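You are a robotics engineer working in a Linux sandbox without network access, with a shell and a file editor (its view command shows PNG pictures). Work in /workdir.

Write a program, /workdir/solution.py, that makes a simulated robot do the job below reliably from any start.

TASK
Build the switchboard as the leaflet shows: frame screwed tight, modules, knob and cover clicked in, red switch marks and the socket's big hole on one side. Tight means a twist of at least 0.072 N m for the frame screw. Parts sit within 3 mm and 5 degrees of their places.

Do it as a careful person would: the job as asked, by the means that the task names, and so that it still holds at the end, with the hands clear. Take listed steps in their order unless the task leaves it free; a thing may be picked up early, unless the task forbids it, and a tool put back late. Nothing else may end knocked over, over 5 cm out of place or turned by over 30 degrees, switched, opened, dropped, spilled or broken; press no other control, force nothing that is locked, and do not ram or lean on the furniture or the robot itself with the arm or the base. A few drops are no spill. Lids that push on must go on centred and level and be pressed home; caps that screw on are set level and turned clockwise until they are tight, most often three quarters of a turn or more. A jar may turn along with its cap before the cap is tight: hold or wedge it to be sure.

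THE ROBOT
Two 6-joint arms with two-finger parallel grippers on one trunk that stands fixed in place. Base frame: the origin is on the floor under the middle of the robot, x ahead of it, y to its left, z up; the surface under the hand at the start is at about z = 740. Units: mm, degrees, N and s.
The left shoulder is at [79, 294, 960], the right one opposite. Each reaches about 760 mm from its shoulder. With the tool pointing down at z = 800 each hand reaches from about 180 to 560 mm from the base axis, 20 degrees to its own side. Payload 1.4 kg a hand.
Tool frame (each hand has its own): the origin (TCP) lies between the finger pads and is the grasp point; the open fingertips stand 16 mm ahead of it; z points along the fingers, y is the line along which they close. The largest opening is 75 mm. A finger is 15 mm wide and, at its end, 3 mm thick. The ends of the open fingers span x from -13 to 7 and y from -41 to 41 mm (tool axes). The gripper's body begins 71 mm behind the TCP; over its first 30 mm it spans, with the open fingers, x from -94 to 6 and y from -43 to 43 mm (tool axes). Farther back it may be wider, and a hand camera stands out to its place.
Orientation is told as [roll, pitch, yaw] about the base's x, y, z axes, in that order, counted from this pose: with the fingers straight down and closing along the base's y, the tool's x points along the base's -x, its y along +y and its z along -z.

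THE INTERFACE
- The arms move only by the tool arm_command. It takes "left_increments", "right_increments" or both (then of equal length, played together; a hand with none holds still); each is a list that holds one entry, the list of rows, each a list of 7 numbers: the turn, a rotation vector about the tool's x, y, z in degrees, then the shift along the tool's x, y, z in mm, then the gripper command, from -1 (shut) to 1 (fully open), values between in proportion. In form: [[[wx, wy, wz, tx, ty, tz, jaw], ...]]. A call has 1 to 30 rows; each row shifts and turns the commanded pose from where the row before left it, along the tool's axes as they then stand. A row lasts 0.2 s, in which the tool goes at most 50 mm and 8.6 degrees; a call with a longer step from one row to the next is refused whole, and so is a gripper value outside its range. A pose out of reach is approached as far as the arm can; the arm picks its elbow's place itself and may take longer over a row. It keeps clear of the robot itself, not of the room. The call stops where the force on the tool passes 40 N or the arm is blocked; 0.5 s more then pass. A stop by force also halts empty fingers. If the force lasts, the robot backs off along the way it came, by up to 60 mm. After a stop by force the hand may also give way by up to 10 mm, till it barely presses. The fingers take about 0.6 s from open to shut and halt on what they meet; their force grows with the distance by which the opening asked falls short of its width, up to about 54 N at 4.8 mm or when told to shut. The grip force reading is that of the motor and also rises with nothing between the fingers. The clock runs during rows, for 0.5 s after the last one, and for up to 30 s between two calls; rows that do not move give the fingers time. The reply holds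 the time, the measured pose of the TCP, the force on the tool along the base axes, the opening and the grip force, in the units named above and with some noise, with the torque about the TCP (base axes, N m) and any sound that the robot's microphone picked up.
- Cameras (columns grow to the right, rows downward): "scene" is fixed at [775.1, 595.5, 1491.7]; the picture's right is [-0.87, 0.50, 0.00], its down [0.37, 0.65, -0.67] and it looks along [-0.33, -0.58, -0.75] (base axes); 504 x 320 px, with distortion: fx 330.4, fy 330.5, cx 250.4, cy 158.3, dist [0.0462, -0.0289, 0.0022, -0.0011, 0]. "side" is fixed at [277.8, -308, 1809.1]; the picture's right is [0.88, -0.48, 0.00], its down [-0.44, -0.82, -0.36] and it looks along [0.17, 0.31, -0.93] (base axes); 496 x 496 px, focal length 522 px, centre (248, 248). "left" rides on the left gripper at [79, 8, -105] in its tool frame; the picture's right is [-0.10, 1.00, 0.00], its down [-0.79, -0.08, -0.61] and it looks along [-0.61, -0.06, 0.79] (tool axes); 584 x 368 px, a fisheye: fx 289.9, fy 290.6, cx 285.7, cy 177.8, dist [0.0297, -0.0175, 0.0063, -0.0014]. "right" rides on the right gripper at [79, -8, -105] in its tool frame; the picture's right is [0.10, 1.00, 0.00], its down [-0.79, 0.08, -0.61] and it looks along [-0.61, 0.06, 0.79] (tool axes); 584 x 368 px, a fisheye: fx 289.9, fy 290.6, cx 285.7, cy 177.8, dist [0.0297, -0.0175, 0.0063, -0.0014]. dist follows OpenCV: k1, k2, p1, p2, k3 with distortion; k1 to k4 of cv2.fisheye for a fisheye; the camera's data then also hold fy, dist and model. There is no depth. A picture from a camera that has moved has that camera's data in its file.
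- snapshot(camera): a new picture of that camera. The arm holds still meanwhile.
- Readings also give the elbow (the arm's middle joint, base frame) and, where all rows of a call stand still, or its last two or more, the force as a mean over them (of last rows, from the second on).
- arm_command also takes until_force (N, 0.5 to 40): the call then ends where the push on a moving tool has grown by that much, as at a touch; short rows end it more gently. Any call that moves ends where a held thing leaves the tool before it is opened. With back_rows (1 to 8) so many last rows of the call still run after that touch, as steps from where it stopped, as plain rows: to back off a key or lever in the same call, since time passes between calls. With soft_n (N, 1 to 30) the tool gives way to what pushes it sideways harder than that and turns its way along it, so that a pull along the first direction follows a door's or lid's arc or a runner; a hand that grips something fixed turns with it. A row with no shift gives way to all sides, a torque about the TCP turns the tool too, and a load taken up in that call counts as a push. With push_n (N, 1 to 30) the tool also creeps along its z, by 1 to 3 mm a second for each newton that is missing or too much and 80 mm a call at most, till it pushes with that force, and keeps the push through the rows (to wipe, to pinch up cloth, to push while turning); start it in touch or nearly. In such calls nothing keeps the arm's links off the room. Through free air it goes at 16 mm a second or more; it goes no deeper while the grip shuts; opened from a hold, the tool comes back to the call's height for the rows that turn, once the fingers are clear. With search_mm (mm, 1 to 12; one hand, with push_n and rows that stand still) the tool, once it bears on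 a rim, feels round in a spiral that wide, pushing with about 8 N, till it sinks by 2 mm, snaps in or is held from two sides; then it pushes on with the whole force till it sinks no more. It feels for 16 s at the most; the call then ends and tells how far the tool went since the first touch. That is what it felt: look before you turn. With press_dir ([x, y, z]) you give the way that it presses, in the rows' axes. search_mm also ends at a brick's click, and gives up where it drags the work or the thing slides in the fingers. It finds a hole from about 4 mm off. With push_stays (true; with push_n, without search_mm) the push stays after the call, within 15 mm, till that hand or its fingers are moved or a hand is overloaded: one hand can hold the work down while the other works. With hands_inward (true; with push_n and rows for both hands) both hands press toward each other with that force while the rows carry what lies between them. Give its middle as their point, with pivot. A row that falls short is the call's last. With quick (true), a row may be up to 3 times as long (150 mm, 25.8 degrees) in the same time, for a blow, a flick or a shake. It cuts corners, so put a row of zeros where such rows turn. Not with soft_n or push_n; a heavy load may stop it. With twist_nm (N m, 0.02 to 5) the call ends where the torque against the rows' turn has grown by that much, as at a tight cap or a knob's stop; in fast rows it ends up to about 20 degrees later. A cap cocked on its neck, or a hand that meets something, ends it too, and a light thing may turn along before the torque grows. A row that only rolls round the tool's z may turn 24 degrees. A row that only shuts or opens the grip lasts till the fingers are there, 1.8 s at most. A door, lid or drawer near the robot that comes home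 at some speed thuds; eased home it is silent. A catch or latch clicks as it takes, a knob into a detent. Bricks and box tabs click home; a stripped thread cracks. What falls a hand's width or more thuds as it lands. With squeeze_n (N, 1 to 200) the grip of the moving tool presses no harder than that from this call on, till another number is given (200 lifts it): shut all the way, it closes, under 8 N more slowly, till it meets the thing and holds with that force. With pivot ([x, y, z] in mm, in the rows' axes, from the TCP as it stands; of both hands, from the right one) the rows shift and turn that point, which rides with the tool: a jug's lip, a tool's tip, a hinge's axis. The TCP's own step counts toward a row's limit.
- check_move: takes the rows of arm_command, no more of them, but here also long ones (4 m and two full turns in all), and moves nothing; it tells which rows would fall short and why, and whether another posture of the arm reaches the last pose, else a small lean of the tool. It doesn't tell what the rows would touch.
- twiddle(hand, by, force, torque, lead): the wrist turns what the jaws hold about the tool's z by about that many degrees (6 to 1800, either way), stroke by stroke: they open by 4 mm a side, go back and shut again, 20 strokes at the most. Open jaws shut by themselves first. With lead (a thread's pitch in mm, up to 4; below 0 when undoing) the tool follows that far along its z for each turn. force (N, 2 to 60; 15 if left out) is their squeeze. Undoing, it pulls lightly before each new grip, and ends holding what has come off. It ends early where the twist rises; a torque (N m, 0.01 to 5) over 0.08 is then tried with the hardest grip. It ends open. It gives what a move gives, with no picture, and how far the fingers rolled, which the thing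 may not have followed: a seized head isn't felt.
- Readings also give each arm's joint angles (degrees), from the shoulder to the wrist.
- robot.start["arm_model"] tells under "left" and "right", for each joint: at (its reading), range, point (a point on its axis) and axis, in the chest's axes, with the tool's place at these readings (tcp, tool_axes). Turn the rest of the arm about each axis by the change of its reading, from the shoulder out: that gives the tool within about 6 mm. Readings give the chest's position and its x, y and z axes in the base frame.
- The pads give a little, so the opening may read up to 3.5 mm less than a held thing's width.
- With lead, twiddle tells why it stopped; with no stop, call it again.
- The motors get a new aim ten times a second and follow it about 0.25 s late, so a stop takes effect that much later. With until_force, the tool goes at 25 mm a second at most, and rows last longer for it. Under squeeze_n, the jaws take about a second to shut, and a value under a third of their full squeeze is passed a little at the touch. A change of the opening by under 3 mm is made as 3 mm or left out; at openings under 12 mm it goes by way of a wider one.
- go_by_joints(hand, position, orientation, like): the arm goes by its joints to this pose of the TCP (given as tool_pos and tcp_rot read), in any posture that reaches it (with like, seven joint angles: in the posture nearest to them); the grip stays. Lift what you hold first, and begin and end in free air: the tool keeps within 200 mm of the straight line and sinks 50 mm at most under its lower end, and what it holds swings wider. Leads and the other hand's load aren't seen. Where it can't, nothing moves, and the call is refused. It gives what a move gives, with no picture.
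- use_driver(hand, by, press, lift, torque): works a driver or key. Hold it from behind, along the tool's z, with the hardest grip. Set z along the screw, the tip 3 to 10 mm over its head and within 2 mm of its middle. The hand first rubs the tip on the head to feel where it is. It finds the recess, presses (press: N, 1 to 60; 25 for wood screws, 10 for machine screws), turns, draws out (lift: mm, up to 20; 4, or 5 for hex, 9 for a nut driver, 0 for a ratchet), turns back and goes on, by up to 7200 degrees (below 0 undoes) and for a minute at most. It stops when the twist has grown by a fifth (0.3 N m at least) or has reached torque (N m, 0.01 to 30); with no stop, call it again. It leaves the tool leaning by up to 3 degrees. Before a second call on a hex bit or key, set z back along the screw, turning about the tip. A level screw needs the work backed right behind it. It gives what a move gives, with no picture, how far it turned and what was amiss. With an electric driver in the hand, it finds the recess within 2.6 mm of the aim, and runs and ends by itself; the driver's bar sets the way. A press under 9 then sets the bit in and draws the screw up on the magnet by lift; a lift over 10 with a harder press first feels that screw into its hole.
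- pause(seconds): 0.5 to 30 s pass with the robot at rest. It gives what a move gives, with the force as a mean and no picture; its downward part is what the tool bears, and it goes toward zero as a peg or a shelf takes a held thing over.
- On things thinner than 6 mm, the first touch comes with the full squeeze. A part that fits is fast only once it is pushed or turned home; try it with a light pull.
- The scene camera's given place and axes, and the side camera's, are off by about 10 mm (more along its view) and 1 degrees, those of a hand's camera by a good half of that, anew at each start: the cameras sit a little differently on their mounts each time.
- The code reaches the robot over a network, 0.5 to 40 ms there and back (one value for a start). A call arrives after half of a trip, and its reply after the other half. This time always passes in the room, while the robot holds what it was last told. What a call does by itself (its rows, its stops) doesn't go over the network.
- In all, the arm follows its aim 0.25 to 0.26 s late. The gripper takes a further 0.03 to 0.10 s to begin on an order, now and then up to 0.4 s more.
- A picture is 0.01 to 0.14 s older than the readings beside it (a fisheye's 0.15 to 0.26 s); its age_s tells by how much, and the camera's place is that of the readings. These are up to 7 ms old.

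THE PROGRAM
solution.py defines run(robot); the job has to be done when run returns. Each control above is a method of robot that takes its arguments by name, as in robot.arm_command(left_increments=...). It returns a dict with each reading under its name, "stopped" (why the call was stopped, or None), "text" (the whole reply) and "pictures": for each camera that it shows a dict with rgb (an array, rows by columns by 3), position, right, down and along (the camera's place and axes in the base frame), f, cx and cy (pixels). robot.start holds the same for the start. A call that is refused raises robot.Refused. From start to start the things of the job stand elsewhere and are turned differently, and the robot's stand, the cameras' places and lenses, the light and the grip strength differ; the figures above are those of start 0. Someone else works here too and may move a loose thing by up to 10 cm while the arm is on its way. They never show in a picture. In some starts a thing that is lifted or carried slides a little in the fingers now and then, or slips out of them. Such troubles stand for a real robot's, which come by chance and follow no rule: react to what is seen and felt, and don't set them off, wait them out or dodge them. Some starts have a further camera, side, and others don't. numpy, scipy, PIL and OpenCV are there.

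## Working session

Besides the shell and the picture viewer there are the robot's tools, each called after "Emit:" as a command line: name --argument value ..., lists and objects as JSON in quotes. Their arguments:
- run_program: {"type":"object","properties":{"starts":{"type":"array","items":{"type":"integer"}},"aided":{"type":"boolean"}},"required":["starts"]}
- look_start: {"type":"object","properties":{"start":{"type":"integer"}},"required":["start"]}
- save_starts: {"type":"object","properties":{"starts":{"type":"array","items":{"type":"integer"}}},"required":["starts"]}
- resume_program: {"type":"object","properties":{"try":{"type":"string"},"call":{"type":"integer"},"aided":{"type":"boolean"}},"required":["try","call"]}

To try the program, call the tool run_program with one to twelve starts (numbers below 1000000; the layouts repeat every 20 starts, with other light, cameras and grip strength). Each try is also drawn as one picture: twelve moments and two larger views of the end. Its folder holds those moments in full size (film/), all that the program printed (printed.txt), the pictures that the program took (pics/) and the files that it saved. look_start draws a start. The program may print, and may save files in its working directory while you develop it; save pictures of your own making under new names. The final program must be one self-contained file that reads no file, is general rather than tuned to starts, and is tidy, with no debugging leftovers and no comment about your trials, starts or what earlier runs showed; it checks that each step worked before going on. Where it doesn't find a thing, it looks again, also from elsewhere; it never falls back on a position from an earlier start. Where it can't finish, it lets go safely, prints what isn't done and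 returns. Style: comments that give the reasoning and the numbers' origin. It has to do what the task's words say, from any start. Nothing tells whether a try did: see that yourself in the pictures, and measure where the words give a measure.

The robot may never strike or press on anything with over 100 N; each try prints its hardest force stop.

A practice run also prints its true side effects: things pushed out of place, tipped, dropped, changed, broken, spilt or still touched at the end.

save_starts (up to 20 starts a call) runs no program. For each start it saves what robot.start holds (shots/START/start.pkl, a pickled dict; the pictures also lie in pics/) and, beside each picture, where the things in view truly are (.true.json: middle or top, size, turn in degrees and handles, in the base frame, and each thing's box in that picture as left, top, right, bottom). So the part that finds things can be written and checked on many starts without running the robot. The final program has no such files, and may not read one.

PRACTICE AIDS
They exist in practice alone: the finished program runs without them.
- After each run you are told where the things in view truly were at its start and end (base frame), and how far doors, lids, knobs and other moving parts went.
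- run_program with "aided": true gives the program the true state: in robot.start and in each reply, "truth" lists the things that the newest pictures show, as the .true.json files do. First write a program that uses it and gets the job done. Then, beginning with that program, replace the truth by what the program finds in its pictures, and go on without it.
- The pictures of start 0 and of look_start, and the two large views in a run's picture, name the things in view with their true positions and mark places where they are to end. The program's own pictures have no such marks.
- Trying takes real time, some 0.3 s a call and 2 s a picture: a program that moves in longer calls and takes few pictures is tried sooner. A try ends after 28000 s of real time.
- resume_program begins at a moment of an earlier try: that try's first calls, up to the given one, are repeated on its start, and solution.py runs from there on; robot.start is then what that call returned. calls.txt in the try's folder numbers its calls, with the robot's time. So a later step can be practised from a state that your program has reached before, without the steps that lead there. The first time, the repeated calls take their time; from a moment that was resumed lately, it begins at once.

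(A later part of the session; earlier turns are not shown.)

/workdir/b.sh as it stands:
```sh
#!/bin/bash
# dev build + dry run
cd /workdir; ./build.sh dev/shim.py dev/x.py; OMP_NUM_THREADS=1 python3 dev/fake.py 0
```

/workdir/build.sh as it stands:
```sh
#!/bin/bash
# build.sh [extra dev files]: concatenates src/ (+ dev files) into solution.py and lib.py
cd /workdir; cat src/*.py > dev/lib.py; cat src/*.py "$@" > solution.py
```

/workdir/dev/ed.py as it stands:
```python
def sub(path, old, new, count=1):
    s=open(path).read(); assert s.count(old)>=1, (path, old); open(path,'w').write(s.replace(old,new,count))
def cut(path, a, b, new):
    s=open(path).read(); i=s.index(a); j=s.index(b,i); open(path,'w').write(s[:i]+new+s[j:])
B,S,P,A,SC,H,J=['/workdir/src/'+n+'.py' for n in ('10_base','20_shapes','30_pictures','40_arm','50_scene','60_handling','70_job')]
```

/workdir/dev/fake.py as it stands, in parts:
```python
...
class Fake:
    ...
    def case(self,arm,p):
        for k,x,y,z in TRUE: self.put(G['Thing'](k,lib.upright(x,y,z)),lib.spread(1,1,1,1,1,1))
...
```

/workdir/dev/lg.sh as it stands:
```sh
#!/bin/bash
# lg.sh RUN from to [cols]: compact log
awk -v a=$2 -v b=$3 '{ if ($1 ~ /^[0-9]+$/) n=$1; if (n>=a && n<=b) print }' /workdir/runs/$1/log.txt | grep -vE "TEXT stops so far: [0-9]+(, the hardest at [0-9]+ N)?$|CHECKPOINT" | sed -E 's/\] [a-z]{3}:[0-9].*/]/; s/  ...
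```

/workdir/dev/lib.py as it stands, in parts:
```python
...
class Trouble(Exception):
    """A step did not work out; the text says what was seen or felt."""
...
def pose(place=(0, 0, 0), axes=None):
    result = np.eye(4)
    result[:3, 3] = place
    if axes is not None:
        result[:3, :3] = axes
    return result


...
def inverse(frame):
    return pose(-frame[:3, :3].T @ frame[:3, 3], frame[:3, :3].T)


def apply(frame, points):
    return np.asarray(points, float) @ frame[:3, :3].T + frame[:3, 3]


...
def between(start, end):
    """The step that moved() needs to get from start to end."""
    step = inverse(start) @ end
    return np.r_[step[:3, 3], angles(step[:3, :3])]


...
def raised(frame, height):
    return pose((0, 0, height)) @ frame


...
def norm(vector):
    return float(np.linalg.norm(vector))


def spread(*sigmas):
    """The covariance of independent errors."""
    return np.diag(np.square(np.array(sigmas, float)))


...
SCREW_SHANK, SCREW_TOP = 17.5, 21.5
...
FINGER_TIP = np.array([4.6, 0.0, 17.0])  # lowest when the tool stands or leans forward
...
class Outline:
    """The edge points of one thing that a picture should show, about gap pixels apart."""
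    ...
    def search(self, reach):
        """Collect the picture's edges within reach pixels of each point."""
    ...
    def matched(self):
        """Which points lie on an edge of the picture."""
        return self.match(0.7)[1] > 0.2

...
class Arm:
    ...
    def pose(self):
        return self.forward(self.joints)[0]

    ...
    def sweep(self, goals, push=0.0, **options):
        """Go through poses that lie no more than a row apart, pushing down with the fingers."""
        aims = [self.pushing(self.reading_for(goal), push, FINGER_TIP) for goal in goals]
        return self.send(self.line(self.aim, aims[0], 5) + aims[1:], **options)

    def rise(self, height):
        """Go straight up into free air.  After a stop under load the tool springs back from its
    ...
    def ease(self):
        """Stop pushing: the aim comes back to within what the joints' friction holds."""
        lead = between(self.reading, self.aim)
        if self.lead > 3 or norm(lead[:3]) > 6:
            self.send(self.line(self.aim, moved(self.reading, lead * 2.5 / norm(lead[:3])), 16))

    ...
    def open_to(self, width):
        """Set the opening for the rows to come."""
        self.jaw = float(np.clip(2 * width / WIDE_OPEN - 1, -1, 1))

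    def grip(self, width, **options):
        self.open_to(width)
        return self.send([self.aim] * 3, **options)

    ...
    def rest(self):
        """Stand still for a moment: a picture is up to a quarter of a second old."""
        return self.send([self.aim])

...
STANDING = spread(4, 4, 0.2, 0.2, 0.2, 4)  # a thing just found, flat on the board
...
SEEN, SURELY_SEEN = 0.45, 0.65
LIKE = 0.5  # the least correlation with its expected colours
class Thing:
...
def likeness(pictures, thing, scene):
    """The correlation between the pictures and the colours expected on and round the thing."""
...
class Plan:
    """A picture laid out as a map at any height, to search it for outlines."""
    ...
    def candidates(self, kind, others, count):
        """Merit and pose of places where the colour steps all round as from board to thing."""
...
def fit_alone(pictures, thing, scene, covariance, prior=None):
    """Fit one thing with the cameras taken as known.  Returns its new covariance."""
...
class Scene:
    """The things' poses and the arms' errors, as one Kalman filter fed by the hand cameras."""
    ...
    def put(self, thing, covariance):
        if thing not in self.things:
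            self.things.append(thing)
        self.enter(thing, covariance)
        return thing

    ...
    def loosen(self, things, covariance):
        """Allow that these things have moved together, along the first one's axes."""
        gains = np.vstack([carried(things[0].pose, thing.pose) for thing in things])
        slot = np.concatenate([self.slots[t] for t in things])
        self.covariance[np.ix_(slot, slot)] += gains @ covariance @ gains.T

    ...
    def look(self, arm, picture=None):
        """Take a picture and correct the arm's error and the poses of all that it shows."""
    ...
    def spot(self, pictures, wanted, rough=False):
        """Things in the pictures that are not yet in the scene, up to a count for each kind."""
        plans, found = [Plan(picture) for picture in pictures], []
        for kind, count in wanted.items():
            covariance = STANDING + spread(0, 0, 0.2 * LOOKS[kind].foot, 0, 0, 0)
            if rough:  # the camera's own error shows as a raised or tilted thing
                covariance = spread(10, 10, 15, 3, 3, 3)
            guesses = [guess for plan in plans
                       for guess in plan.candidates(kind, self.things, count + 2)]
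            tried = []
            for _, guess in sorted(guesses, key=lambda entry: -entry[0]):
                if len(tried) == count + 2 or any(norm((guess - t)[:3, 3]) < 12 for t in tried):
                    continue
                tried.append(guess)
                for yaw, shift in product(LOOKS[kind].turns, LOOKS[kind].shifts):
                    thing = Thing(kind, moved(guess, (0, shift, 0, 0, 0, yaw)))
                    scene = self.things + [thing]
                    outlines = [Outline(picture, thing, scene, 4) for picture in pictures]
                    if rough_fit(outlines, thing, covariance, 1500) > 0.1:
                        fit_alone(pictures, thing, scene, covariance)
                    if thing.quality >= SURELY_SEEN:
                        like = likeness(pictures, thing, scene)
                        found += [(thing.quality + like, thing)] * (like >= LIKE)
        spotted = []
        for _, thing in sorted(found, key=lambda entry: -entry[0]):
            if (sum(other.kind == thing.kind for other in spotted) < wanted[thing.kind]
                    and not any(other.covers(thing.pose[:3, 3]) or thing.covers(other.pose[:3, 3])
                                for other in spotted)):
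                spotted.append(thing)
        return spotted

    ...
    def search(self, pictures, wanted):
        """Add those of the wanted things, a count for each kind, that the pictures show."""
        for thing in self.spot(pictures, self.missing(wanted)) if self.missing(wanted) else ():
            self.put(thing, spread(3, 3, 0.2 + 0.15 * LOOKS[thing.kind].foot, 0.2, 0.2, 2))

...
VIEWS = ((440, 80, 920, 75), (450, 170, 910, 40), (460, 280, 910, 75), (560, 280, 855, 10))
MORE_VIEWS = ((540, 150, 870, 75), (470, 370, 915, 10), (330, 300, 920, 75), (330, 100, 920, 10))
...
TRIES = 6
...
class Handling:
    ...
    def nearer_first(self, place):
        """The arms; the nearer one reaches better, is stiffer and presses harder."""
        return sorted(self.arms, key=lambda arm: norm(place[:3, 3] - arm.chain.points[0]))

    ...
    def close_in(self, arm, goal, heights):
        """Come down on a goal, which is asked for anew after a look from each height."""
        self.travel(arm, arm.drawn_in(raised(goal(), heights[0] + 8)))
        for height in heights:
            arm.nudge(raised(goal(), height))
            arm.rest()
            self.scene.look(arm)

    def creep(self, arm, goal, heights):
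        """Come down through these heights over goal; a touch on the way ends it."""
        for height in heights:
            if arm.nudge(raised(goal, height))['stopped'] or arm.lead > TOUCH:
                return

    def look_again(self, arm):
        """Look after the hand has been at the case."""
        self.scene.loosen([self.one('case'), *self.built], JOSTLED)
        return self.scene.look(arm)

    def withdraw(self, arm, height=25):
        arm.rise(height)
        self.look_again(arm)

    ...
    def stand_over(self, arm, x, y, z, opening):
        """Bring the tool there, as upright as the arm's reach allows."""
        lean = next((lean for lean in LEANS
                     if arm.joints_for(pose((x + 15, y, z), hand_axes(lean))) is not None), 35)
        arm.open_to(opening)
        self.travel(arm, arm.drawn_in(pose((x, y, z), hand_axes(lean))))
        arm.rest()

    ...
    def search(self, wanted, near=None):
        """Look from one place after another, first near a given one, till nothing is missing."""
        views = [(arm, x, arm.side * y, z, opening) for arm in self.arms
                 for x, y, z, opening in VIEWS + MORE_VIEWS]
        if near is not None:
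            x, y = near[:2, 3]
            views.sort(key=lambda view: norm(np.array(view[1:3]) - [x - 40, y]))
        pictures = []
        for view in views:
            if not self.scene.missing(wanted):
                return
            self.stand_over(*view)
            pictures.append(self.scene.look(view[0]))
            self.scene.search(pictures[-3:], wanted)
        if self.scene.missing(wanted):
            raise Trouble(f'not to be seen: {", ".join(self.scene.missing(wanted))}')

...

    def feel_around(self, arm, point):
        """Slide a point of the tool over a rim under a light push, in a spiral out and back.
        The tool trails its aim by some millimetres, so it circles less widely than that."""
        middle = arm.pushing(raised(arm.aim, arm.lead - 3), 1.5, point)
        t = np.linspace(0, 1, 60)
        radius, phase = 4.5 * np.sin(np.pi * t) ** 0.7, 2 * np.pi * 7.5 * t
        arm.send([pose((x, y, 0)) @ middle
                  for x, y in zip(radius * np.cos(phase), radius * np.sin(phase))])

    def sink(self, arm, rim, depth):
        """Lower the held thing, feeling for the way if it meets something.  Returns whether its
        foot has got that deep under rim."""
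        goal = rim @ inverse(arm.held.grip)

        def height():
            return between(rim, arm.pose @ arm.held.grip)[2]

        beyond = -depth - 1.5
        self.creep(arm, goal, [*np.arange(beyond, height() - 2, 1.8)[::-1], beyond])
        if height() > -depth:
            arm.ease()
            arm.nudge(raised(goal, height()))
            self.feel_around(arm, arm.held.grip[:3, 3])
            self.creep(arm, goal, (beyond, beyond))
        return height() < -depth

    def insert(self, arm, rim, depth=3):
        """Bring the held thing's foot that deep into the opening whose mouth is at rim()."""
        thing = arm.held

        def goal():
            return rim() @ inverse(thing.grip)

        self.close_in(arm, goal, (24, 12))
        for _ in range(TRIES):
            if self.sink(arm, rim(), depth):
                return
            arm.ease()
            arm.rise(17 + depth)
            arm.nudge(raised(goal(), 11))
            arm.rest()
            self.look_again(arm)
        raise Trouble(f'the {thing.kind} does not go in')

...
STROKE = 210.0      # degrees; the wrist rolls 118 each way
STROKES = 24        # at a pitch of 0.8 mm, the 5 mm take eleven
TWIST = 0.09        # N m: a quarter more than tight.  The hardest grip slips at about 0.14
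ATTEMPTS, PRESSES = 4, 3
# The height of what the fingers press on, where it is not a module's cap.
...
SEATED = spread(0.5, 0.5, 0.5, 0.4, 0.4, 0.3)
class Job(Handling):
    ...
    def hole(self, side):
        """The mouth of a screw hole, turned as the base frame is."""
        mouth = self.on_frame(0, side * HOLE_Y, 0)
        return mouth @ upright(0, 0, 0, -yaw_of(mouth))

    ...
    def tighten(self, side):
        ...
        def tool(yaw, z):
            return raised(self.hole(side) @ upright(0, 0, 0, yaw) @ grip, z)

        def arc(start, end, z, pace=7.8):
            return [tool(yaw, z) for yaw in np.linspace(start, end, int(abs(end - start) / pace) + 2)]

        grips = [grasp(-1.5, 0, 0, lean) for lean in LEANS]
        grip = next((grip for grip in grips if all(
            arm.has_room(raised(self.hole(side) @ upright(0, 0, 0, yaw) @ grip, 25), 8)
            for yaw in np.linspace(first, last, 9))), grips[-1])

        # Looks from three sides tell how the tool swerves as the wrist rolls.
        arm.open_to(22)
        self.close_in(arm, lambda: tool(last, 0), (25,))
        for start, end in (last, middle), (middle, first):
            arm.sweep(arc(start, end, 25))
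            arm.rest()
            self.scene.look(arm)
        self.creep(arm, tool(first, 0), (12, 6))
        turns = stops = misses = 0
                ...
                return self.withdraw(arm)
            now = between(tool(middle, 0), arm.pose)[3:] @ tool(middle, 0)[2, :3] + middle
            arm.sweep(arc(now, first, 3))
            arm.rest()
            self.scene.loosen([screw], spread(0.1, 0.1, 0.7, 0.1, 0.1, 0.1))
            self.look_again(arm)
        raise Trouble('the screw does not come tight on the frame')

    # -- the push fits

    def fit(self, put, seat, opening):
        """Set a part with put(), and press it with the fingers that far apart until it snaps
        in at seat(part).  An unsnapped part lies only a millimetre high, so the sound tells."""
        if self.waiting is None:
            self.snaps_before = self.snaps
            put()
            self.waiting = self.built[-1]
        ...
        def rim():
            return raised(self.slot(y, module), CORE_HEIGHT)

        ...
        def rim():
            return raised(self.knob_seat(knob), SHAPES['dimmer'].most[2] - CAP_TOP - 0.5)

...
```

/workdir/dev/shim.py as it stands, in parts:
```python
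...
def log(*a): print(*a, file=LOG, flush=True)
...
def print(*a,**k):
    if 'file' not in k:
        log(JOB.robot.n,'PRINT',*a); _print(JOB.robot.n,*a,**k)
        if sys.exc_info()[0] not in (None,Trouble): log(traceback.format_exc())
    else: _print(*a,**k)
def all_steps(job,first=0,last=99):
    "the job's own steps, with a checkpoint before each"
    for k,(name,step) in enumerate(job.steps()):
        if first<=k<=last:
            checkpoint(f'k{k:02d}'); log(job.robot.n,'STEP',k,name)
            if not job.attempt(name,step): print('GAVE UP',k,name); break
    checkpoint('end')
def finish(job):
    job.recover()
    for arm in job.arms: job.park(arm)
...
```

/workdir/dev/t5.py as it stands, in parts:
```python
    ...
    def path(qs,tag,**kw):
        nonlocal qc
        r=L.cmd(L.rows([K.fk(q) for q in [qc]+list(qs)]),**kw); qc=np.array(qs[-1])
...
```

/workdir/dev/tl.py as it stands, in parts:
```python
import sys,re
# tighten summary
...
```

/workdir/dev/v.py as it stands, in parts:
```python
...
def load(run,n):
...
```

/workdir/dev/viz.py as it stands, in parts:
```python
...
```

```bash
cd /workdir && for s in 19 22; do echo == $s; awk '/STEP 16/{f=1} f' runs/034_start$s/log.txt | awk '/^[0-9]/{n=$1} /(held|moved) cover/{print n, $0} /snap|drag|release|stand_over/{print substr($0,1,70), $NF}' | sed -E 's/ +/ /g; s/\[ /[/g; s/ \]/]/g; s/\.0([], ])/\1/g; s/(dgrip|moved cover [0-9.]+) \[[^]]*\]/\1/' | cut -c1-140 | grep -v "drag" ; done
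```

```text
== 19
1177 l 1 tip [437.8 81.4 902.2] lag [-2.3 -0.8 0.4] F [-3.6 2.7 -1. rest<stand_over<search
1180 l 1 tip [444.7 171. 889.9] lag [-0.9 0.2 3.] F [2.8 -1.7 0. rest<stand_over<search
1183 l 1 tip [451.1 281. 887.9] lag [0.6 0.2 5.1] F [2.7 0.2 0.1] Tz rest<stand_over<search
1187 l 1 tip [554.9 281.5 838.2] lag [-0.1 1.6 -0.9] F [1.6 -0.3 0. rest<stand_over<search
1192 l 1 tip [537.9 153.6 850.8] lag [-0.8 -0.8 1.6] F [2.2 -0.6 0. rest<stand_over<search
1196 l 1 tip [459.5 370.6 892.4] lag [0.3 0.5 5.6] F [2.1 -0.4 -0.3] rest<stand_over<search
1199 l 1 tip [320.8 296.6 898.7] lag [0.4 1.7 4.4] F [2.7 1.1 1.6] Tz rest<stand_over<search
1206 moved cover 0.70 [679.6 -75.3 756.6][-0.1 -0.1 0.1] true [680, -75, 763] yaw -90 tilt 0 z [758, 769]
1218 held cover 0.70 dgrip [677.8 -75. 770.8][-0.3 1. 0.] true [678, -74, 776] yaw -90 tilt 1 z [770, 783]
1224 held cover 0.66 dgrip [469.3 -76.5 832.][0. 0.2 0.1] true [470, -76, 838] yaw -90 tilt 0 z [832, 844]
1227 held cover 0.66 dgrip [470.3 -74.5 818.7][0.1 0.1 0.1] true [471, -74, 825] yaw -90 tilt 0 z [819, 831]
1230 held cover 0.62 dgrip [469.7 -74.5 809.6][0.1 0.3 0.1] true [470, -74, 815] yaw -90 tilt 0 z [810, 821]
1238 held cover 0.69 dgrip [469.6 -74.7 801.7][-0.1 0.4 0.1] true [470, -74, 807] yaw -90 tilt 0 z [801, 813]
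1239 r 3 tip [458. -226.2 804.] lag [0.4 0.6 3.] F [-0.7 0.7 0. grip<release<mount
1242 moved cover 0.79 [469.3 -75.6 793.8][-0.1 0.5 -0.] true [471, -75, 799] yaw -90 tilt 0 z [793, 804]
1248 moved cover 0.82 [470.2 -75.5 793.2][0.1 0.1 0.3] true [471, -75, 799] yaw -90 tilt 0 z [793, 804]
1258 TEXT heard: snap snap
1262 moved cover 0.93 [470. -74.9 792.4][-0.2 0.1 0.3] true [471, -75, 798] yaw -90 tilt 0 z [792, 803]
== 22
1109 l 1 tip [430.8 83.2 901.2] lag [-0.5 -1.7 1.6] F [-3.2 2. -0. rest<stand_over<search
1112 l 1 tip [437.1 171. 888.6] lag [-1.2 1.4 4.4] F [1.8 -0.1 0. rest<stand_over<search
1115 l 1 tip [441.2 282.9 887.4] lag [0.6 -0.1 5.7] F [3.2 0.1 1.1] rest<stand_over<search
1119 l 1 tip [547.8 286.3 840.4] lag [-3. 0.1 -2.9] F [-0.2 0.2 0. rest<stand_over<search
1124 l 1 tip [533.1 157.9 853.4] lag [-3.7 -2. -0.9] F [1.2 -0.2 0. rest<stand_over<search
1128 l 1 tip [448.3 374.1 893.5] lag [-0. -1. 4.6] F [3. -0.5 0. rest<stand_over<search
1131 l 1 tip [309.9 300.1 896.1] lag [1.1 -2. 7.] F [2. 1.5 0.7] rest<stand_over<search
1134 l 1 tip [315.8 98. 899.5] lag [2.5 0. 3.7] F [-1.5 2. -0.9] rest<stand_over<search
1138 r 1 tip [436.2 -78.9 903.1] lag [-0.1 1.4 -0.4] F [-4.5 -2.9 -0. rest<stand_over<search
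1141 r 1 tip [451.5 -167.3 891.6] lag [-3.4 -0. 1.5] F [0.9 -0.2 rest<stand_over<search
1144 r 1 tip [462. -277.8 887.8] lag [-0. 1. 5.2] F [1.8 1. 0. rest<stand_over<search
1148 r 1 tip [570. -271.3 840.9] lag [-3.2 -1.6 -3.5] F [1.4 0.1 0. rest<stand_over<search
1153 r 1 tip [542.4 -142.1 852.5] lag [-0.6 -1.5 -0.] F [1.6 0.2 0. rest<stand_over<search
1172 held cover 0.69 dgrip [673.7 -76.6 767.4][-0.3 1.9 0.1] true [676, -76, 773] yaw -90 tilt 2 z [765, 780]
1178 held cover 0.69 dgrip [471.9 -74.3 831.7][-0.2 0.4 0.3] true [474, -73, 837] yaw -90 tilt 0 z [831, 843]
1181 held cover 0.60 dgrip [471.1 -74.5 817.1][0.1 0.2 -0.] true [473, -73, 823] yaw -90 tilt 0 z [817, 828]
1184 held cover 0.62 dgrip [470.2 -74.2 807.4][0.2 0.2 -0.1] true [472, -74, 813] yaw -90 tilt 0 z [807, 819]
1190 held cover 0.71 dgrip [470.1 -74.5 799.9][-0.1 0.2 0.2] true [472, -73, 805] yaw -90 tilt 0 z [799, 811]
1191 r 3 tip [459. -226.4 803.3] lag [1.1 0.2 4.2] F [0. 0.1 0.2] grip<release<mount
1194 moved cover 0.83 [469.9 -74.6 793.6][-0.1 0.5 0.] true [472, -73, 799] yaw -90 tilt 0 z [793, 804]
1200 moved cover 0.83 [470.6 -74.6 793.1][-0.1 0.2 0.2] true [472, -73, 799] yaw -90 tilt 0 z [793, 804]
1212 TEXT heard: snap snap
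1216 moved cover 0.88 [470.3 -74.3 791.9][-0.1 0. 0.2] true [471, -73, 798] yaw -90 tilt 0 z [792, 803]
```

```bash
cd /workdir && cat dev/v.py; grep -n "LOOK" runs/034_start22/log.txt | head -12 | cut -c1-200; ls runs | grep -E "^0(2[7-9]|3)" | tr '\n' ' '
```

```text
"v.py RUN scale cols [box=x0,y0,x1,y1] [raw] n n n : overlays of the looks -> m.png"
import sys,pickle,glob; sys.path.insert(0,'/workdir/dev')
from lib import *; from show import sheet
exec(open('/workdir/dev/viz.py').read())
def load(run,n):
    d,th=pickle.load(open(glob.glob(f'/workdir/runs/{run}*/dbg/{n:04d}.pkl')[0],'rb')); P=Picture.__new__(Picture); P.__dict__=d
    if 'jpg' in d: P.rgb=cv2.imdecode(d['jpg'],1)
    P.image=cv2.GaussianBlur(P.rgb.astype(np.float32),(0,0),.6)@OPPONENTS.T; P.soft=cv2.GaussianBlur(P.image,(0,0),1.3)
    return P,[Thing(k,p) for k,p in th]
if __name__=='__main__':
    run,sc,cols,*a=sys.argv[1:]; box=None; raw=False; ims=[]; lab=[]
    for x in a:
        if x.startswith('box='):
            x0,y0,x1,y1=map(int,x[4:].split(',')); box=(584-x1,368-y1,584-x0,368-y0)   # given in the upright picture
        elif x in('raw','fit'): raw=x=='raw'
        elif ':' in x: run=x[:-1]
        else:
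            P,T=load(run,int(x)); ims.append(overlay(P,[] if raw else T,float(sc),box,0.7)); lab.append(x)
    sheet(ims,'/workdir/m.png',int(cols),lab)
6:4 LOOK right [-3.2  1.4 -0.3 -0.1 -1.6 -0.1] cas:0.9 rai:1.0
9:4 LOOK right [ 0.3 -1.9 -0.  -0.2 -0.1 -0.1] cas:0.9 rai:1.0 swi:0.9 bel:1.0 blo:0.9 kno:0.9 dim:0.9 swi:0.9 ind:0.9 fus:0.8
14:7 LOOK right [ 3.5  0.   0.2 -0.2 -0.2 -0.3] cas:0.9 rai:1.0 swi:0.9 bel:1.0 blo:0.9 kno:0.9 dim:0.9 swi:0.9 ind:1.0 fus:0.8
18:7 LOOK right [ 0.3 -0.1  0.1 -0.  -0.1 -0. ] cas:0.9 rai:1.0 swi:0.8 bel:1.0 blo:0.9 kno:0.9 dim:0.9 swi:0.9 ind:1.0 fus:0.8 soc:0.9 swi:0.9
21:10 LOOK right [ 1.7 -1.6 -0.1 -0.  -0.1 -0.1] cas:0.9 rai:0.9 swi:1.0 blo:0.9 kno:0.9 dim:0.7 swi:0.9 fus:0.6 soc:1.0 swi:0.9
22:10 LOOK right [ 0.1 -0.   0.1 -0.  -0.  -0. ] cas:0.9 rai:0.9 swi:1.0 blo:0.9 kno:0.9 dim:0.7 swi:0.9 fus:0.6 soc:1.0 swi:0.9
25:13 LOOK right [ 3.2 -1.5  0.2  0.2 -0.2 -0. ] cas:1.0 rai:1.0 blo:0.9 kno:1.0
26:13 LOOK right [ 0.2 -0.   0.   0.1 -0.1 -0. ] cas:1.0 rai:1.0 blo:0.9 kno:1.0
30:17 LOOK left [-8.3 -2.4  0.3  0.4  0.3  2.1] cas:0.9 rai:0.9 swi:0.7 bel:0.9 blo:0.9 kno:1.0 dim:0.8 swi:0.9 ind:0.9 fus:0.9
31:17 LOOK left [ 0.1 -0.1  0.  -0.  -0.   0. ] cas:0.9 rai:0.9 swi:0.7 bel:1.0 blo:0.9 kno:1.0 dim:0.8 swi:0.9 ind:0.9 fus:0.9 swi:0.9
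34:20 LOOK left [-2.4 -1.4 -0.5 -0.1 -0.1  0.1] cas:1.0 rai:0.9 swi:1.0 bel:1.0 blo:0.9 kno:1.0 swi:0.7 ind:0.8 fus:0.6 swi:0.9 swi:0.8
35:20 LOOK left [-0.1 -0.2 -0.   0.  -0.   0. ] cas:1.0 rai:0.9 swi:1.0 bel:1.0 blo:0.9 kno:1.0 swi:0.7 ind:0.8 fus:0.6 swi:1.0 swi:0.8
027_start2 028_start2 029_start11 029_start6 029_start8 029_start9 030_start12 030_start9 031_start12 032_start12 033_start12 034_start15 034_start16 034_start19 034_start22 
```

```bash
cd /workdir && cat > dev/cv1.py <<'EOF'
import sys,os,time; sys.path.insert(0,'/workdir/dev')
from v import *
import lib
np.set_printoptions(precision=1,suppress=True,linewidth=200)
def survey(run):
    L=open(f'/workdir/runs/{run}/log.txt').read().split('\n'); end=int([l for l in L if ' STEP 1 ' in l][0].split()[0])
    ns=sorted(int(f[:4]) for f in os.listdir(f'/workdir/runs/{run}/dbg') if int(f[:4])<=end)
    PT=[load(run,n) for n in ns]; return ns,[p for p,_ in PT],[t for t in PT[-1][1] if t.kind not in('frame','cover')]
if __name__=='__main__':
  for run in sys.argv[1:]:
    ns,pics,things=survey(run); case=[t for t in things if t.kind=='case'][0].pose
    print(run,ns)
    for kind,dx in (('cover',210),):
        true=case@pose((dx,0,10)); row=[]
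        for P in pics:
            c=Plan(P).candidates(kind,things,3); row.append(' '.join(f'{m:.2f}{between(true,g)[[0,1,5]]}' for m,g in c))
        print('\n'.join('   '+r for r in row))
        t=Thing(kind,true); fit_alone(pics,t,things+[t],STANDING+spread(0,0,2,0,0,0)); print('  from truth',between(true,t.pose),t.quality,likeness(pics,t,things+[t]),[ (len(o.points),round(o.matched().mean(),2)) for o in (Outline(P,t,things+[t]).search(3) for P in pics) if len(o.points)])
EOF
./build.sh; OMP_NUM_THREADS=1 python3 dev/cv1.py 034_start22 034_start19 030_start9 034_start15; python3 dev/v.py 034_start22 0.8 3 raw 4 7 10 13 17 20
```

```text
034_start22 [4, 7, 10, 13, 17, 20, 23, 26]
   0.48[-6.1 12.2 -0.8] 0.47[-5.6 76.4 -0.8] 0.37[-158.7 -108.7  -58.8]
   0.37[  3.7 -60.8  -0.8] 0.37[   2.1 -104.6    0.5] 0.35[-143.6   41.6   19.9]
   0.40[ -73.3 -124.9   88.9] 0.39[-204.   181.5   -2.2] 0.39[  -6.6 -161.7   -2.2]
   0.69[-5.9 -2.9  0.5] 0.44[55.4  8.7 24. ] 0.39[-65.    6.9   0.5]
   0.41[-5.6 88.7 -5. ] 0.40[-197.7 -188.3    3.3] 0.39[ -4.7 153.2  -5. ]
   0.62[-6.6 -2.9  0.5] 0.40[-266.4    7.7  -27.1] 0.38[-264.6  516.1   28.1]
   0.67[-6.4 -8.9  0.5] 0.42[-6.  59.2  0.5] 0.38[-280.3  510.1   18.5]
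   0.61[-5.1  9.2  0.5] 0.41[-64.1 -17.1   0.5] 0.40[-174.9  178.2   70.9]
  from truth [-0.  -0.3 -1.6 -0.   0.2 -0.1] 0.5809716599190283 0.48734655525320275 [(282, np.float64(0.52)), (187, np.float64(0.58)), (179, np.float64(0.77)), (285, np.float64(0.53)), (259, np.float64(0.63)), (236, np.float64(0.57)), (252, np.float64(0.57)), (297, np.float64(0.54))]
034_start19 [4, 7, 10, 13, 17, 20, 23, 26]
   0.49[-6.5  1.5 -0.5] 0.47[-5.7 72.2 -1.9] 0.37[-141.6  -45.1  -32.3]
   0.37[  6.1 -60.4   5. ] 0.37[-140.7   37.8  -51.6]
   0.42[ -66.8 -127.6   87.9] 0.40[-203.4  182.8    0.9] 0.37[-71.   99.2 -73.7]
   0.69[-3.4 -2.5 -0.5] 0.42[58.3 13.8 24.3] 0.39[-121.4  -51.8  -72.3]
   0.41[-194.5 -182.6    2.3] 0.38[ -4.2 152.7  -1.9] 0.37[-1.9 95.   5. ]
   0.63[-6.4 -1.5  0.9] 0.39[-269.   517.    14.7] 0.39[ -4.7 -87.5   0.9]
   0.65[-5.3 -7.5  0.9] 0.42[-3.6 60.5 -0.5] 0.39[ -4.7 -85.5  -0.5]
   0.65[-3.9  7.2  0.9] 0.42[-63.4 -16.7   0.9] 0.40[-4.  78.5 -0.5]
  from truth [ 0.1 -0.2 -1.1  0.   0.3 -0. ] 0.6228114057028514 0.4854919198963865 [(281, np.float64(0.54)), (195, np.float64(0.67)), (191, np.float64(0.77)), (269, np.float64(0.57)), (248, np.float64(0.67)), (250, np.float64(0.64)), (270, np.float64(0.61)), (303, np.float64(0.6))]
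030_start9 [4, 7, 10, 13, 17, 20, 23, 26]
   0.48[-5.8 -4.4 -0.4] 0.45[-4.4 72.4 -1.8]
   0.39[-142.4   42.6   38.2] 0.38[ -7.2 -39.7   2.3] 0.36[-265.5 -134.1  -47.4]
   0.41[-121.5  -42.2  -47.4] 0.40[-197.3  185.3    1. ] 0.37[  -5.6 -161.     3.7]
   0.68[-3.5  3.9 -0.4] 0.41[61.1 14.4 21.7] 0.40[-121.1  -51.5  -76.4]
   0.41[-201.  -182.7   -1.8] 0.39[  0.1 123.4  -3.2] 0.38[ -5.3 168.   -3.2]
   0.60[ -5.2 -11.    1. ] 0.40[ -4.9 -88.2   1. ] 0.39[-263.2    8.5  -26.6]
   0.62[-4.4 -6.1  2.3] 0.44[ -3.4 -86.2   1. ] 0.39[-5.9 55.9  1. ]
   0.64[-3.7  7.9  1. ] 0.44[-3.1 83.3 -1.8] 0.41[-175.4  174.3   72.8]
  from truth [ 0.  -0.4 -0.6 -0.   0.1 -0.2] 0.6327365728900256 0.46969078843834866 [(280, np.float64(0.55)), (196, np.float64(0.62)), (215, np.float64(0.8)), (297, np.float64(0.62)), (231, np.float64(0.68)), (211, np.float64(0.58)), (235, np.float64(0.64)), (287, np.float64(0.61))]
034_start15 [4, 7, 10, 13, 17, 20, 23, 26]
   0.45[-5.5 18.9  1.6] 0.45[ -5.7 -36.4   0.2] 0.37[56.5 26.4  0.2]
   0.43[-84.8 125.2 -90.9] 0.39[ -4.3 -68.9   0.2] 0.37[-203.   180.     0.2]
   0.39[-121.3  -38.2  -48.1] 0.36[-112.6 -117.1  -84. ] 0.35[-271.3  -23.    33.4]
   0.63[-6.1  3.4  0.2] 0.42[55.   8.7 22.3] 0.40[-123.7  -60.2  -77.1]
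   0.41[-5.3 94.   3. ] 0.40[ -7.1 160.8   3. ] 0.38[-191.8 -188.2    5.8]
   0.63[-8.  -5.7  0.2] 0.40[-265.9   11.3  -28.8] 0.39[ -6.1 -86.    0.2]
   0.65[-6.8 -3.2  1.6] 0.43[-240.1  521.     8.5] 0.43[ -6.  -82.    1.6]
   0.64[-6.6 10.   0.2] 0.38[-69.5  30.7 -27.4] 0.37[-10.2  91.6   0.2]
  from truth [-0.  -0.3 -1.   0.   0.1  0.2] 0.6788598574821852 0.5414165162810198 [(282, np.float64(0.59)), (260, np.float64(0.7)), (232, np.float64(0.78)), (317, np.float64(0.68)), (266, np.float64(0.73)), (204, np.float64(0.72)), (218, np.float64(0.65)), (307, np.float64(0.67))]
```

View /workdir/m.png

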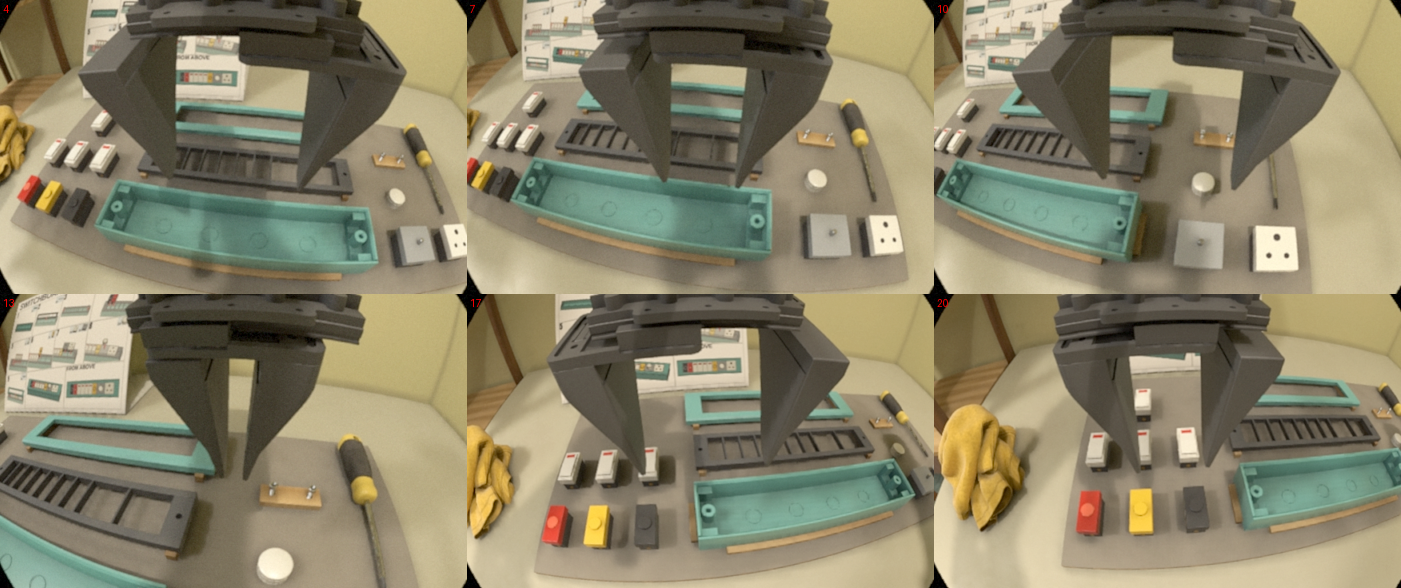

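```bash
cd /workdir && cat > dev/cv2_.py <<'EOF'
from cv1 import *
lib.SURELY_SEEN=0.3; lib.LIKE=-1
_like=lib.likeness
for run in sys.argv[1:]:
    ns,pics,things=survey(run); case=[t for t in things if t.kind=='case'][0].pose
    sc=Scene([]); sc.things=things; rec=[]
    def like(p,t,s):
        v=_like(p,t,s); rec.append((t,v)); return v
    lib.likeness=like
    t0=time.time(); sc.spot(pics,{'frame':1,'cover':1}); print(run,'%.0fs'%(time.time()-t0))
    for kind,dx in (('frame',105),('cover',210)):
        true=case@pose((dx,0,10)); good=[];bad=[]
        for t,v in rec:
            if t.kind==kind:
                d=between(true,t.pose); ok=norm(d[:2])<3 and (abs(d[5])<3 or kind=='cover' and abs(d[5])>177)
                (good if ok else bad).append((round(t.quality,2),round(v,2))+(() if ok else (d[[0,1,5]].round().astype(int).tolist(),)))
        print('  ',kind,sorted(good)[::-1][:2],'| wrong',sorted(bad)[::-1][:2])
EOF
cd dev; (OMP_NUM_THREADS=1 python3 cv2_.py 034_start22 034_start19 030_start9 034_start15 034_start16 > /tmp/a.txt &  OMP_NUM_THREADS=1 python3 cv2_.py 030_start12 029_start11 029_start6 029_start8 > /tmp/b.txt; wait); cat /tmp/a.txt /tmp/b.txt
```

```text
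034_start22 40s
   frame [(0.83, 0.65), (0.82, 0.66)] | wrong [(0.75, 0.56, [0, -1, -180]), (0.75, 0.56, [0, -1, -180])]
   cover [(0.58, 0.49), (0.58, 0.49)] | wrong [(0.5, 0.47, [-1, -5, 1]), (0.47, 0.45, [-5, 12, -1])]
034_start19 36s
   frame [(0.82, 0.66), (0.82, 0.66)] | wrong [(0.75, 0.56, [0, 0, -180]), (0.75, 0.56, [0, 0, -180])]
   cover [(0.62, 0.49)] | wrong [(0.5, 0.42, [3, -14, 1]), (0.48, 0.44, [-6, 13, -1])]
030_start9 38s
   frame [(0.84, 0.65), (0.84, 0.65)] | wrong [(0.76, 0.56, [0, 0, 180]), (0.76, 0.56, [0, 0, 180])]
   cover [(0.64, 0.47), (0.63, 0.47)] | wrong [(0.5, 0.43, [-1, -9, 1]), (0.47, 0.4, [-5, 18, 0])]
034_start15 39s
   frame [(0.79, 0.63), (0.78, 0.63)] | wrong [(0.72, 0.54, [0, -1, -180]), (0.72, 0.54, [0, -1, -180])]
   cover [(0.69, 0.54), (0.69, 0.54)] | wrong [(0.55, 0.49, [-2, 11, -1]), (0.51, 0.45, [1, -17, 0])]
034_start16 39s
   frame [(0.8, 0.66), (0.8, 0.66)] | wrong [(0.74, 0.57, [0, 0, -180]), (0.73, 0.57, [0, 0, -180])]
   cover [(0.61, 0.5), (0.61, 0.5)] | wrong [(0.53, 0.48, [1, 6, -1]), (0.52, 0.48, [1, 5, -1])]
030_start12 43s
   frame [(0.87, 0.7), (0.87, 0.7)] | wrong [(0.8, 0.61, [0, 0, -180]), (0.8, 0.6, [0, 0, -180])]
   cover [(0.72, 0.57), (0.72, 0.57)] | wrong [(0.63, 0.55, [1, 6, -1]), (0.51, 0.38, [1, -37, 0])]
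029_start11 37s
   frame [(0.82, 0.67), (0.81, 0.67)] | wrong [(0.74, 0.58, [0, 0, -180]), (0.74, 0.58, [0, 0, -180])]
   cover [(0.66, 0.5), (0.66, 0.5)] | wrong [(0.45, 0.32, [-3, -39, 0]), (0.44, 0.32, [-3, 40, 0])]
029_start6 37s
   frame [(0.84, 0.66), (0.84, 0.66)] | wrong [(0.77, 0.57, [0, 0, 180]), (0.77, 0.57, [0, 0, 180])]
   cover [(0.63, 0.46), (0.63, 0.46)] | wrong [(0.55, 0.45, [0, 5, -1]), (0.53, 0.44, [-1, 7, -1])]
029_start8 42s
   frame [(0.86, 0.69), (0.86, 0.69)] | wrong [(0.79, 0.6, [0, 0, 180]), (0.79, 0.6, [0, 0, 180])]
   cover [(0.62, 0.54), (0.62, 0.53)] | wrong [(0.55, 0.51, [-1, -3, 1]), (0.52, 0.51, [0, 6, -1])]
```

```bash
cd /workdir && cat > /tmp/e5.py <<'EOF'
exec(open('/workdir/dev/ed.py').read())
sub(SC,'''        for kind, count in wanted.items():
            covariance = STANDING''','''        for kind, count in wanted.items():
            # The cover shows fewer of its bevelled edges, but nothing else is like it.
            strictness = 0.78 if kind == 'cover' else 1
            covariance = STANDING''')
sub(SC,"if thing.quality >= SURELY_SEEN:","if thing.quality >= strictness * SURELY_SEEN:")
sub(SC,"* (like >= LIKE)","* (like >= strictness * LIKE)")
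sub(H,'''                 for x, y, z, opening in VIEWS + MORE_VIEWS]
        if near''','''                 for x, y, z, opening in MORE_VIEWS + VIEWS]
        if near''')
sub(H,'''    def feel_around(self, arm, point):''','''    def feel_around(self, arm, point, reach):''')
sub(H,"radius, phase = 4.5 * np.sin","radius, phase = reach * np.sin")
sub(H,"def sink(self, arm, rim, depth):","def sink(self, arm, rim, depth, reach=4.5):")
sub(H,"self.feel_around(arm, arm.held.grip[:3, 3])","self.feel_around(arm, arm.held.grip[:3, 3], reach)")
sub(H,'''        for _ in range(TRIES):
            if self.sink(arm, rim(), depth):''','''        for attempt in range(TRIES):
            if self.sink(arm, rim(), depth, 4.5 + attempt % 3 * 1.5):''')
cut(J,'''        # Looks from three sides tell''','''    # -- the push fits''','''        def tip_height():
            return apply(inverse(self.hole(side)) @ arm.pose, FINGER_TIP)[2]

        def stroke(degrees, pace, twist):
            """Take the head, turn it, let go and roll back.  Returns whether the twist rose."""
            for _ in range(3):
                # The seated head is 4 mm high: the pads ride up off it unless kept on the frame.
                self.creep(arm, tool(first, 0), (2, 0.7))
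                arm.sweep([tool(first, 0)] * 2, push=3)
                levels.append(tip_height())
                arm.grip(0, squeeze_n=200)
                reply = arm.sweep(arc(first, first - degrees, 0, pace), push=3, twist_nm=twist)
                held = arm.width > 6
                arm.ease()
                arm.grip(22)
                now = between(tool(middle, 0), arm.pose)[3:] @ tool(middle, 0)[2, :3] + middle
                arm.sweep(arc(now, first, 3))
                arm.rest()
                self.scene.loosen([screw], spread(0.1, 0.1, 0.7, 0.1, 0.1, 0.1))
                self.look_again(arm)
                if held:
                    return 'torque' in (reply['stopped'] or '')
            raise Trouble('the fingers do not get hold of the head')

        # Looks from three sides tell how the tool swerves as the wrist rolls.
        arm.open_to(22)
        self.close_in(arm, lambda: tool(last, 0), (25,))
        for start, end in (last, middle), (middle, first):
            arm.sweep(arc(start, end, 25))
            arm.rest()
            self.scene.look(arm)
        self.creep(arm, tool(first, 0), (12, 6))

        # Friction in the wrist can feign a stop on twist, so a slow stroke must confirm it.
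        # With no stop after all the strokes, the pads slip, and the screw has all they give.
        levels = []
        for _ in range(STROKES):
            if stroke(STROKE, 7.8, TWIST) and stroke(70, 3, TWIST):
                break
        stroke(30, 3, LAST_TWIST)

        # A cocked screw stops too.  The shut fingers feel whether the head is down.
        arm.rise(20)
        arm.grip(0)
        self.creep(arm, tool(first, 0), (14, 11, 9, 7, 5.5, 4))
        arm.sweep([tool(first, np.median(levels) + SCREW_TOP - SCREW_SHANK)] * 2, push=3)
        gap = tip_height() - np.median(levels) - (SCREW_TOP - SCREW_SHANK)
        arm.ease()
        screw.pose = raised(self.hole(side), max(gap, 0) - SCREW_SHANK)
        self.scene.put(screw, SEATED)
        self.withdraw(arm)
        if gap > 1.5:
            raise Trouble(f'the head stands {gap:.1f} mm over the frame')

''')
sub(J,'''STROKES = 24        # at a pitch of 0.8 mm, the 5 mm take eleven
TWIST = 0.09        # N m: a quarter more than tight.  The hardest grip slips at about 0.14
''','''STROKES = 16        # at a pitch of 0.8 mm, the 5 mm take eleven
TWIST = 0.09        # N m: a quarter more than tight
LAST_TWIST = 0.12   # a margin for the torque reading; the hardest grip slips at about 0.14
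''')
EOF
python3 /tmp/e5.py
cat > dev/x.py <<'EOF'

RESUME='034_start15/k04.ck'
def steps(job):
    all_steps(job,4,5); 
    for s in (1,-1):
        arm=job.nearer_first(job.hole(s))[0]; job.stand_over(arm,*job.hole(s)[:3,3]+[-20,0,50],75); job.scene.look(arm)
        log([ (t['centre'],t['yaw']) for t in (job.robot.truth.get('things') if isinstance(job.robot.truth,dict) else job.robot.truth) if t['name']=='frame screw'])
    finish(job)
EOF
./b.sh | tail -4; grep -E "STEP 4" runs/034_start15/log.txt
```

```text
TypeError: 'NoneType' object is not iterable

390 real 6 s
fake ok
205 STEP 4 tightening the left screw
```

Emit:
resume_program --try "034_start15" --call 205 --aided true

```text
start 15: the program ran to its end; ended at 926 s after 328 calls; force stops 0; side effects: none; picture: runs/035_start15/film.png
truly, at the start (base frame, mm): module frame middle [575.0, -75.0, 763.0], turned -90.0 degrees; fuse module middle [460.0, 145.0, 765.0], turned -90.0 degrees; indicator module middle [460.0, 265.0, 765.0], turned -90.0 degrees; switch module middle [550.0, 145.0, 765.0], turned -90.0 degrees; switch module middle [550.0, 205.0, 765.0], turned -90.0 degrees; switch module middle [550.0, 265.0, 765.0], turned -90.0 degrees; switch module middle [640.0, 205.0, 765.0], turned -90.0 degrees; bell module middle [460.0, 205.0, 765.0], turned -90.0 degrees; dimmer module middle [460.0, -310.0, 768.0], turned -90.0 degrees; socket module middle [460.0, -395.0, 763.0], turned -90.0 degrees; dimmer knob middle [545.0, -310.0, 756.0], turned -90.0 degrees; cover plate middle [680.0, -75.0, 763.0], turned -90.0 degrees; yellow t-shirt middle [549.0, 492.0, 772.0], its own corners (two of the hem, then the upper outer ends) [[545.0, 571.0, 741.0], [553.0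, 499.0, 741.0], [451.0, 443.0, 741.0], [626.0, 547.0, 741.0]], the middle of its top edge [526.0, 408.0, 745.0], 20% lying open; cross screwdriver middle [620.0, -410.0, 763.0], turned -180.0 degrees
truly, at the end (base frame, mm): module frame middle [470.0, -74.0, 787.0], turned -91.0 degrees; frame screw middle [471.0, 74.0, 785.0], turned -107.0 degrees; frame screw middle [469.0, -222.0, 785.0], turned -102.0 degrees; fuse module middle [460.0, 145.0, 765.0], turned -90.0 degrees; indicator module middle [460.0, 265.0, 765.0], turned -90.0 degrees; switch module middle [550.0, 145.0, 765.0], turned -90.0 degrees; switch module middle [550.0, 205.0, 765.0], turned -90.0 degrees; switch module middle [550.0, 265.0, 765.0], turned -90.0 degrees; switch module middle [640.0, 205.0, 765.0], turned -90.0 degrees; bell module middle [460.0, 205.0, 765.0], turned -90.0 degrees; dimmer module middle [460.0, -310.0, 768.0], turned -90.0 degrees; socket module middle [460.0, -395.0, 763.0], turned -90.0 degrees; dimmer knob middle [545.0, -310.0, 756.0], turned -90.0 degrees; cover plate middle [680.0, -75.0, 763.0], turned -90.0 degrees; yellow t-shirt middle [549.0, 492.0, 772.0], its own corners (two of the hem, then the upper outer ends) [[545.0, 571.0, 741.0], [553.0, 499.0, 741.0], [451.0, 443.0, 741.0], [626.0, 547.0, 741.0]], the middle of its top edge [526.0, 408.0, 745.0], 20% lying open; switchboard case middle [470.0, -74.0, 768.0], turned -90.0 degrees
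533 real 1554 s
```

```bash
cd /workdir && r=$(ls runs | tail -1); echo $r; python3 dev/tl.py $r; grep -E "^\[\(|PRINT" runs/$r/log.txt; n=$(grep "STEP 5" runs/$r/log.txt | cut -d' ' -f1); dev/lg.sh $r $((n-15)) $n 130
```

```text
035_start15

205 STEP 4 tightening the left screw:  z778.1/779 y-90] [28 Tz0.1 w7.7[28 Tz07 w7.7[28 Tz09 w7.8[28 Tz0.12 w7.7 z776.5/777 y153] [28 Tz07 w7.7[28 Tz05 w7.8[28 Tz09 w7.7[28 Tz-02 w7.7[28 Tz0.1 w7.8 z777.5/775 y-175] [28 Tz07 w7.7[28!10 Tz-03 w7.7[25!8 Tz-05 w7.7[12!12 Tz-0.1 w7.6
361 STEP 5 tightening the right screw:  z778.2/779 y-86]  z778.2/779 y-86]  z778.2/779 y-86] [28 Tz0.15 w7.7 z777.7/778 y67] [28 Tz0.11 w7.8 z777.2/778 y-141] [28 Tz09 w7.7 z776.8/777 y10] [28 Tz08 w7.7 z776.5/777 y161] [28 Tz0.12 w7.8 z775.7/776 y-48] [28 Tz07 w7.7 z775./776 y103] [28 Tz09 w7.7 z774.7/775 y-108] [28 Tz0 w7.8 z774.2/775 y43] [28 Tz09 w7.7 z773.4/775 y-167] [28 Tz08 w7.7 z773.1/774 y-17] [28!13 Tz-0.11 w7.7 z773./774 y-98] [25!5 Tz-04 w7.6 z771.9/774 y-99] [12!12 Tz-07 w7.6 z771.6/774 y-102]  z774.3/774 y-102]  z773.9/774 y-102] 
[([471.0, 74.0, 785.0], -107.0), ([469.0, -222.0, 785.0], -102.0)]
[([471.0, 74.0, 785.0], -107.0), ([469.0, -222.0, 785.0], -102.0)]
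533 PRINT real 1554 s
346 l 1 [467.3 72.1 790.9] lag [2.1 -0.5 3.6] F [2.6 -1.8 0] w 21.6 rest<stroke
347 LOOK left [-0.4 0 0.1 0 -0 -0]
348 l 4 [465.1 73.9 812.8] lag [2.1 -1.2 6] F [-1.1 0 -1.4] w 21.6 move<rise
349 l 1 [465.2 73.9 812.8] lag [2 -1.2 5.9] F [0 -0.3 -0.4] w 21.6 rest<rise
350 l 3 [465.8 73.5 814.3] lag [-0.6 0.4 4.5] F [1.2 -0.8 -1.5] w 0 grip<tighten
351 l 2 [472 70.4 813.4] lag [-2.9 1.5 -3.4] F [-0.1 0.8 0.3] w 0 miss [2.3 -1.1 7.9] creep
352 l 3 [468.1 72.6 801.1] lag [-1.7 0.7 -1.8] F [-2.5 0.8 0] w 0 miss [-1.3 0.9 -1.4] creep
353 l 1 [469.2 71.7 798.7] lag [-1.5 0.6 0] F [-5.4 2.8 0.6] w 0 miss [-0.2 0 -1.9] creep
354 l 1 [469.5 71.6 796.6] lag [-1.6 0.6 2] F [1.7 -1.8 -0.1] w 0 miss [0.1 0 -2] creep
355 l 1 [469.1 71.4 796.5] lag [-1.3 0.8 2.6] F [0.9 0.2 -0.3] w 0 miss [-0.3 -0.3 -0.6] creep
356 l 1 [468.6 71.7 795.3] lag [-0.5 0.7 2.9] F [3.1 -0.4 -1] w 0 miss [-0.8 0.2 -0.3] creep
357 l 5 [468.2 71.5 793.4] lag [-3.1 4.6 -9.6] F [-1.1 0.7 3.1] w 0 sweep<tighten
358 l 1 [467.9 70.6 794] lag [-0.5 1.9 -2.8] F [-3.8 2.3 0.6] w 0 ease<tighten
359 l 4 [467.3 69.8 814.5] lag [0.6 0.9 4.5] F [-0.1 1.5 -0.4] w 0 move<rise
360 l 1 [467.4 69.8 814.5] lag [0.5 0.8 4.5] F [-0.6 0.5 -1.3] w 0 rest<rise
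361 LOOK left [-0.8 -0.3 -0 0 0.1 -0.1]
361 STEP 5 tightening the right screw
```

```bash
cd /workdir && for r in 027_start2 029_start6 029_start8 029_start9 029_start11 030_start12 034_start15 034_start16 034_start19 034_start22; do echo -n "$r: "; grep -E "squeeze_n" runs/$r/log.txt | sed -E 's/.* w ([0-9.]+) g ([0-9.]+).*/\2/' | head -6 | tr '\n' ' '; grep -E "moved screw" runs/$r/log.txt | grep "z \[774" | sed -E 's/.*true \[([^]]*)\] yaw ([-0-9.]+).*/\1 \2/' | awk '{a[($2+0>0)]=$4} END{print "  last yaws L/R:", a[1], a[0]}'; done
```

```text
027_start2:   last yaws L/R:  
029_start6: 54.2 54.7 54.3 54.3 40.6 41.5   last yaws L/R:  
029_start8: 58.4 58.9 58.8 59.8 59.1 59.2   last yaws L/R:  
029_start9: 57.5 57.0 57.3 57.2 57.2 56.9   last yaws L/R: -124.0 -99.0
029_start11: 52.0 51.9 52.0 51.8 52.2 51.6   last yaws L/R: -100.0 -100.0
030_start12: 55.2 55.3 54.6 55.1 54.7 54.8   last yaws L/R:  
034_start15: 50.8 51.6 51.3 50.7 51.5 50.8   last yaws L/R: -89.0 -104.0
034_start16: 55.9 55.7 56.1 56.4 56.1 55.6   last yaws L/R: -102.0 -106.0
034_start19: 60.0 60.3 60.1 60.1 59.6 59.9   last yaws L/R: -101.0 -101.0
034_start22: 54.5 53.8 53.9 53.6 54.6 54.3   last yaws L/R: -116.0 -97.0
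```

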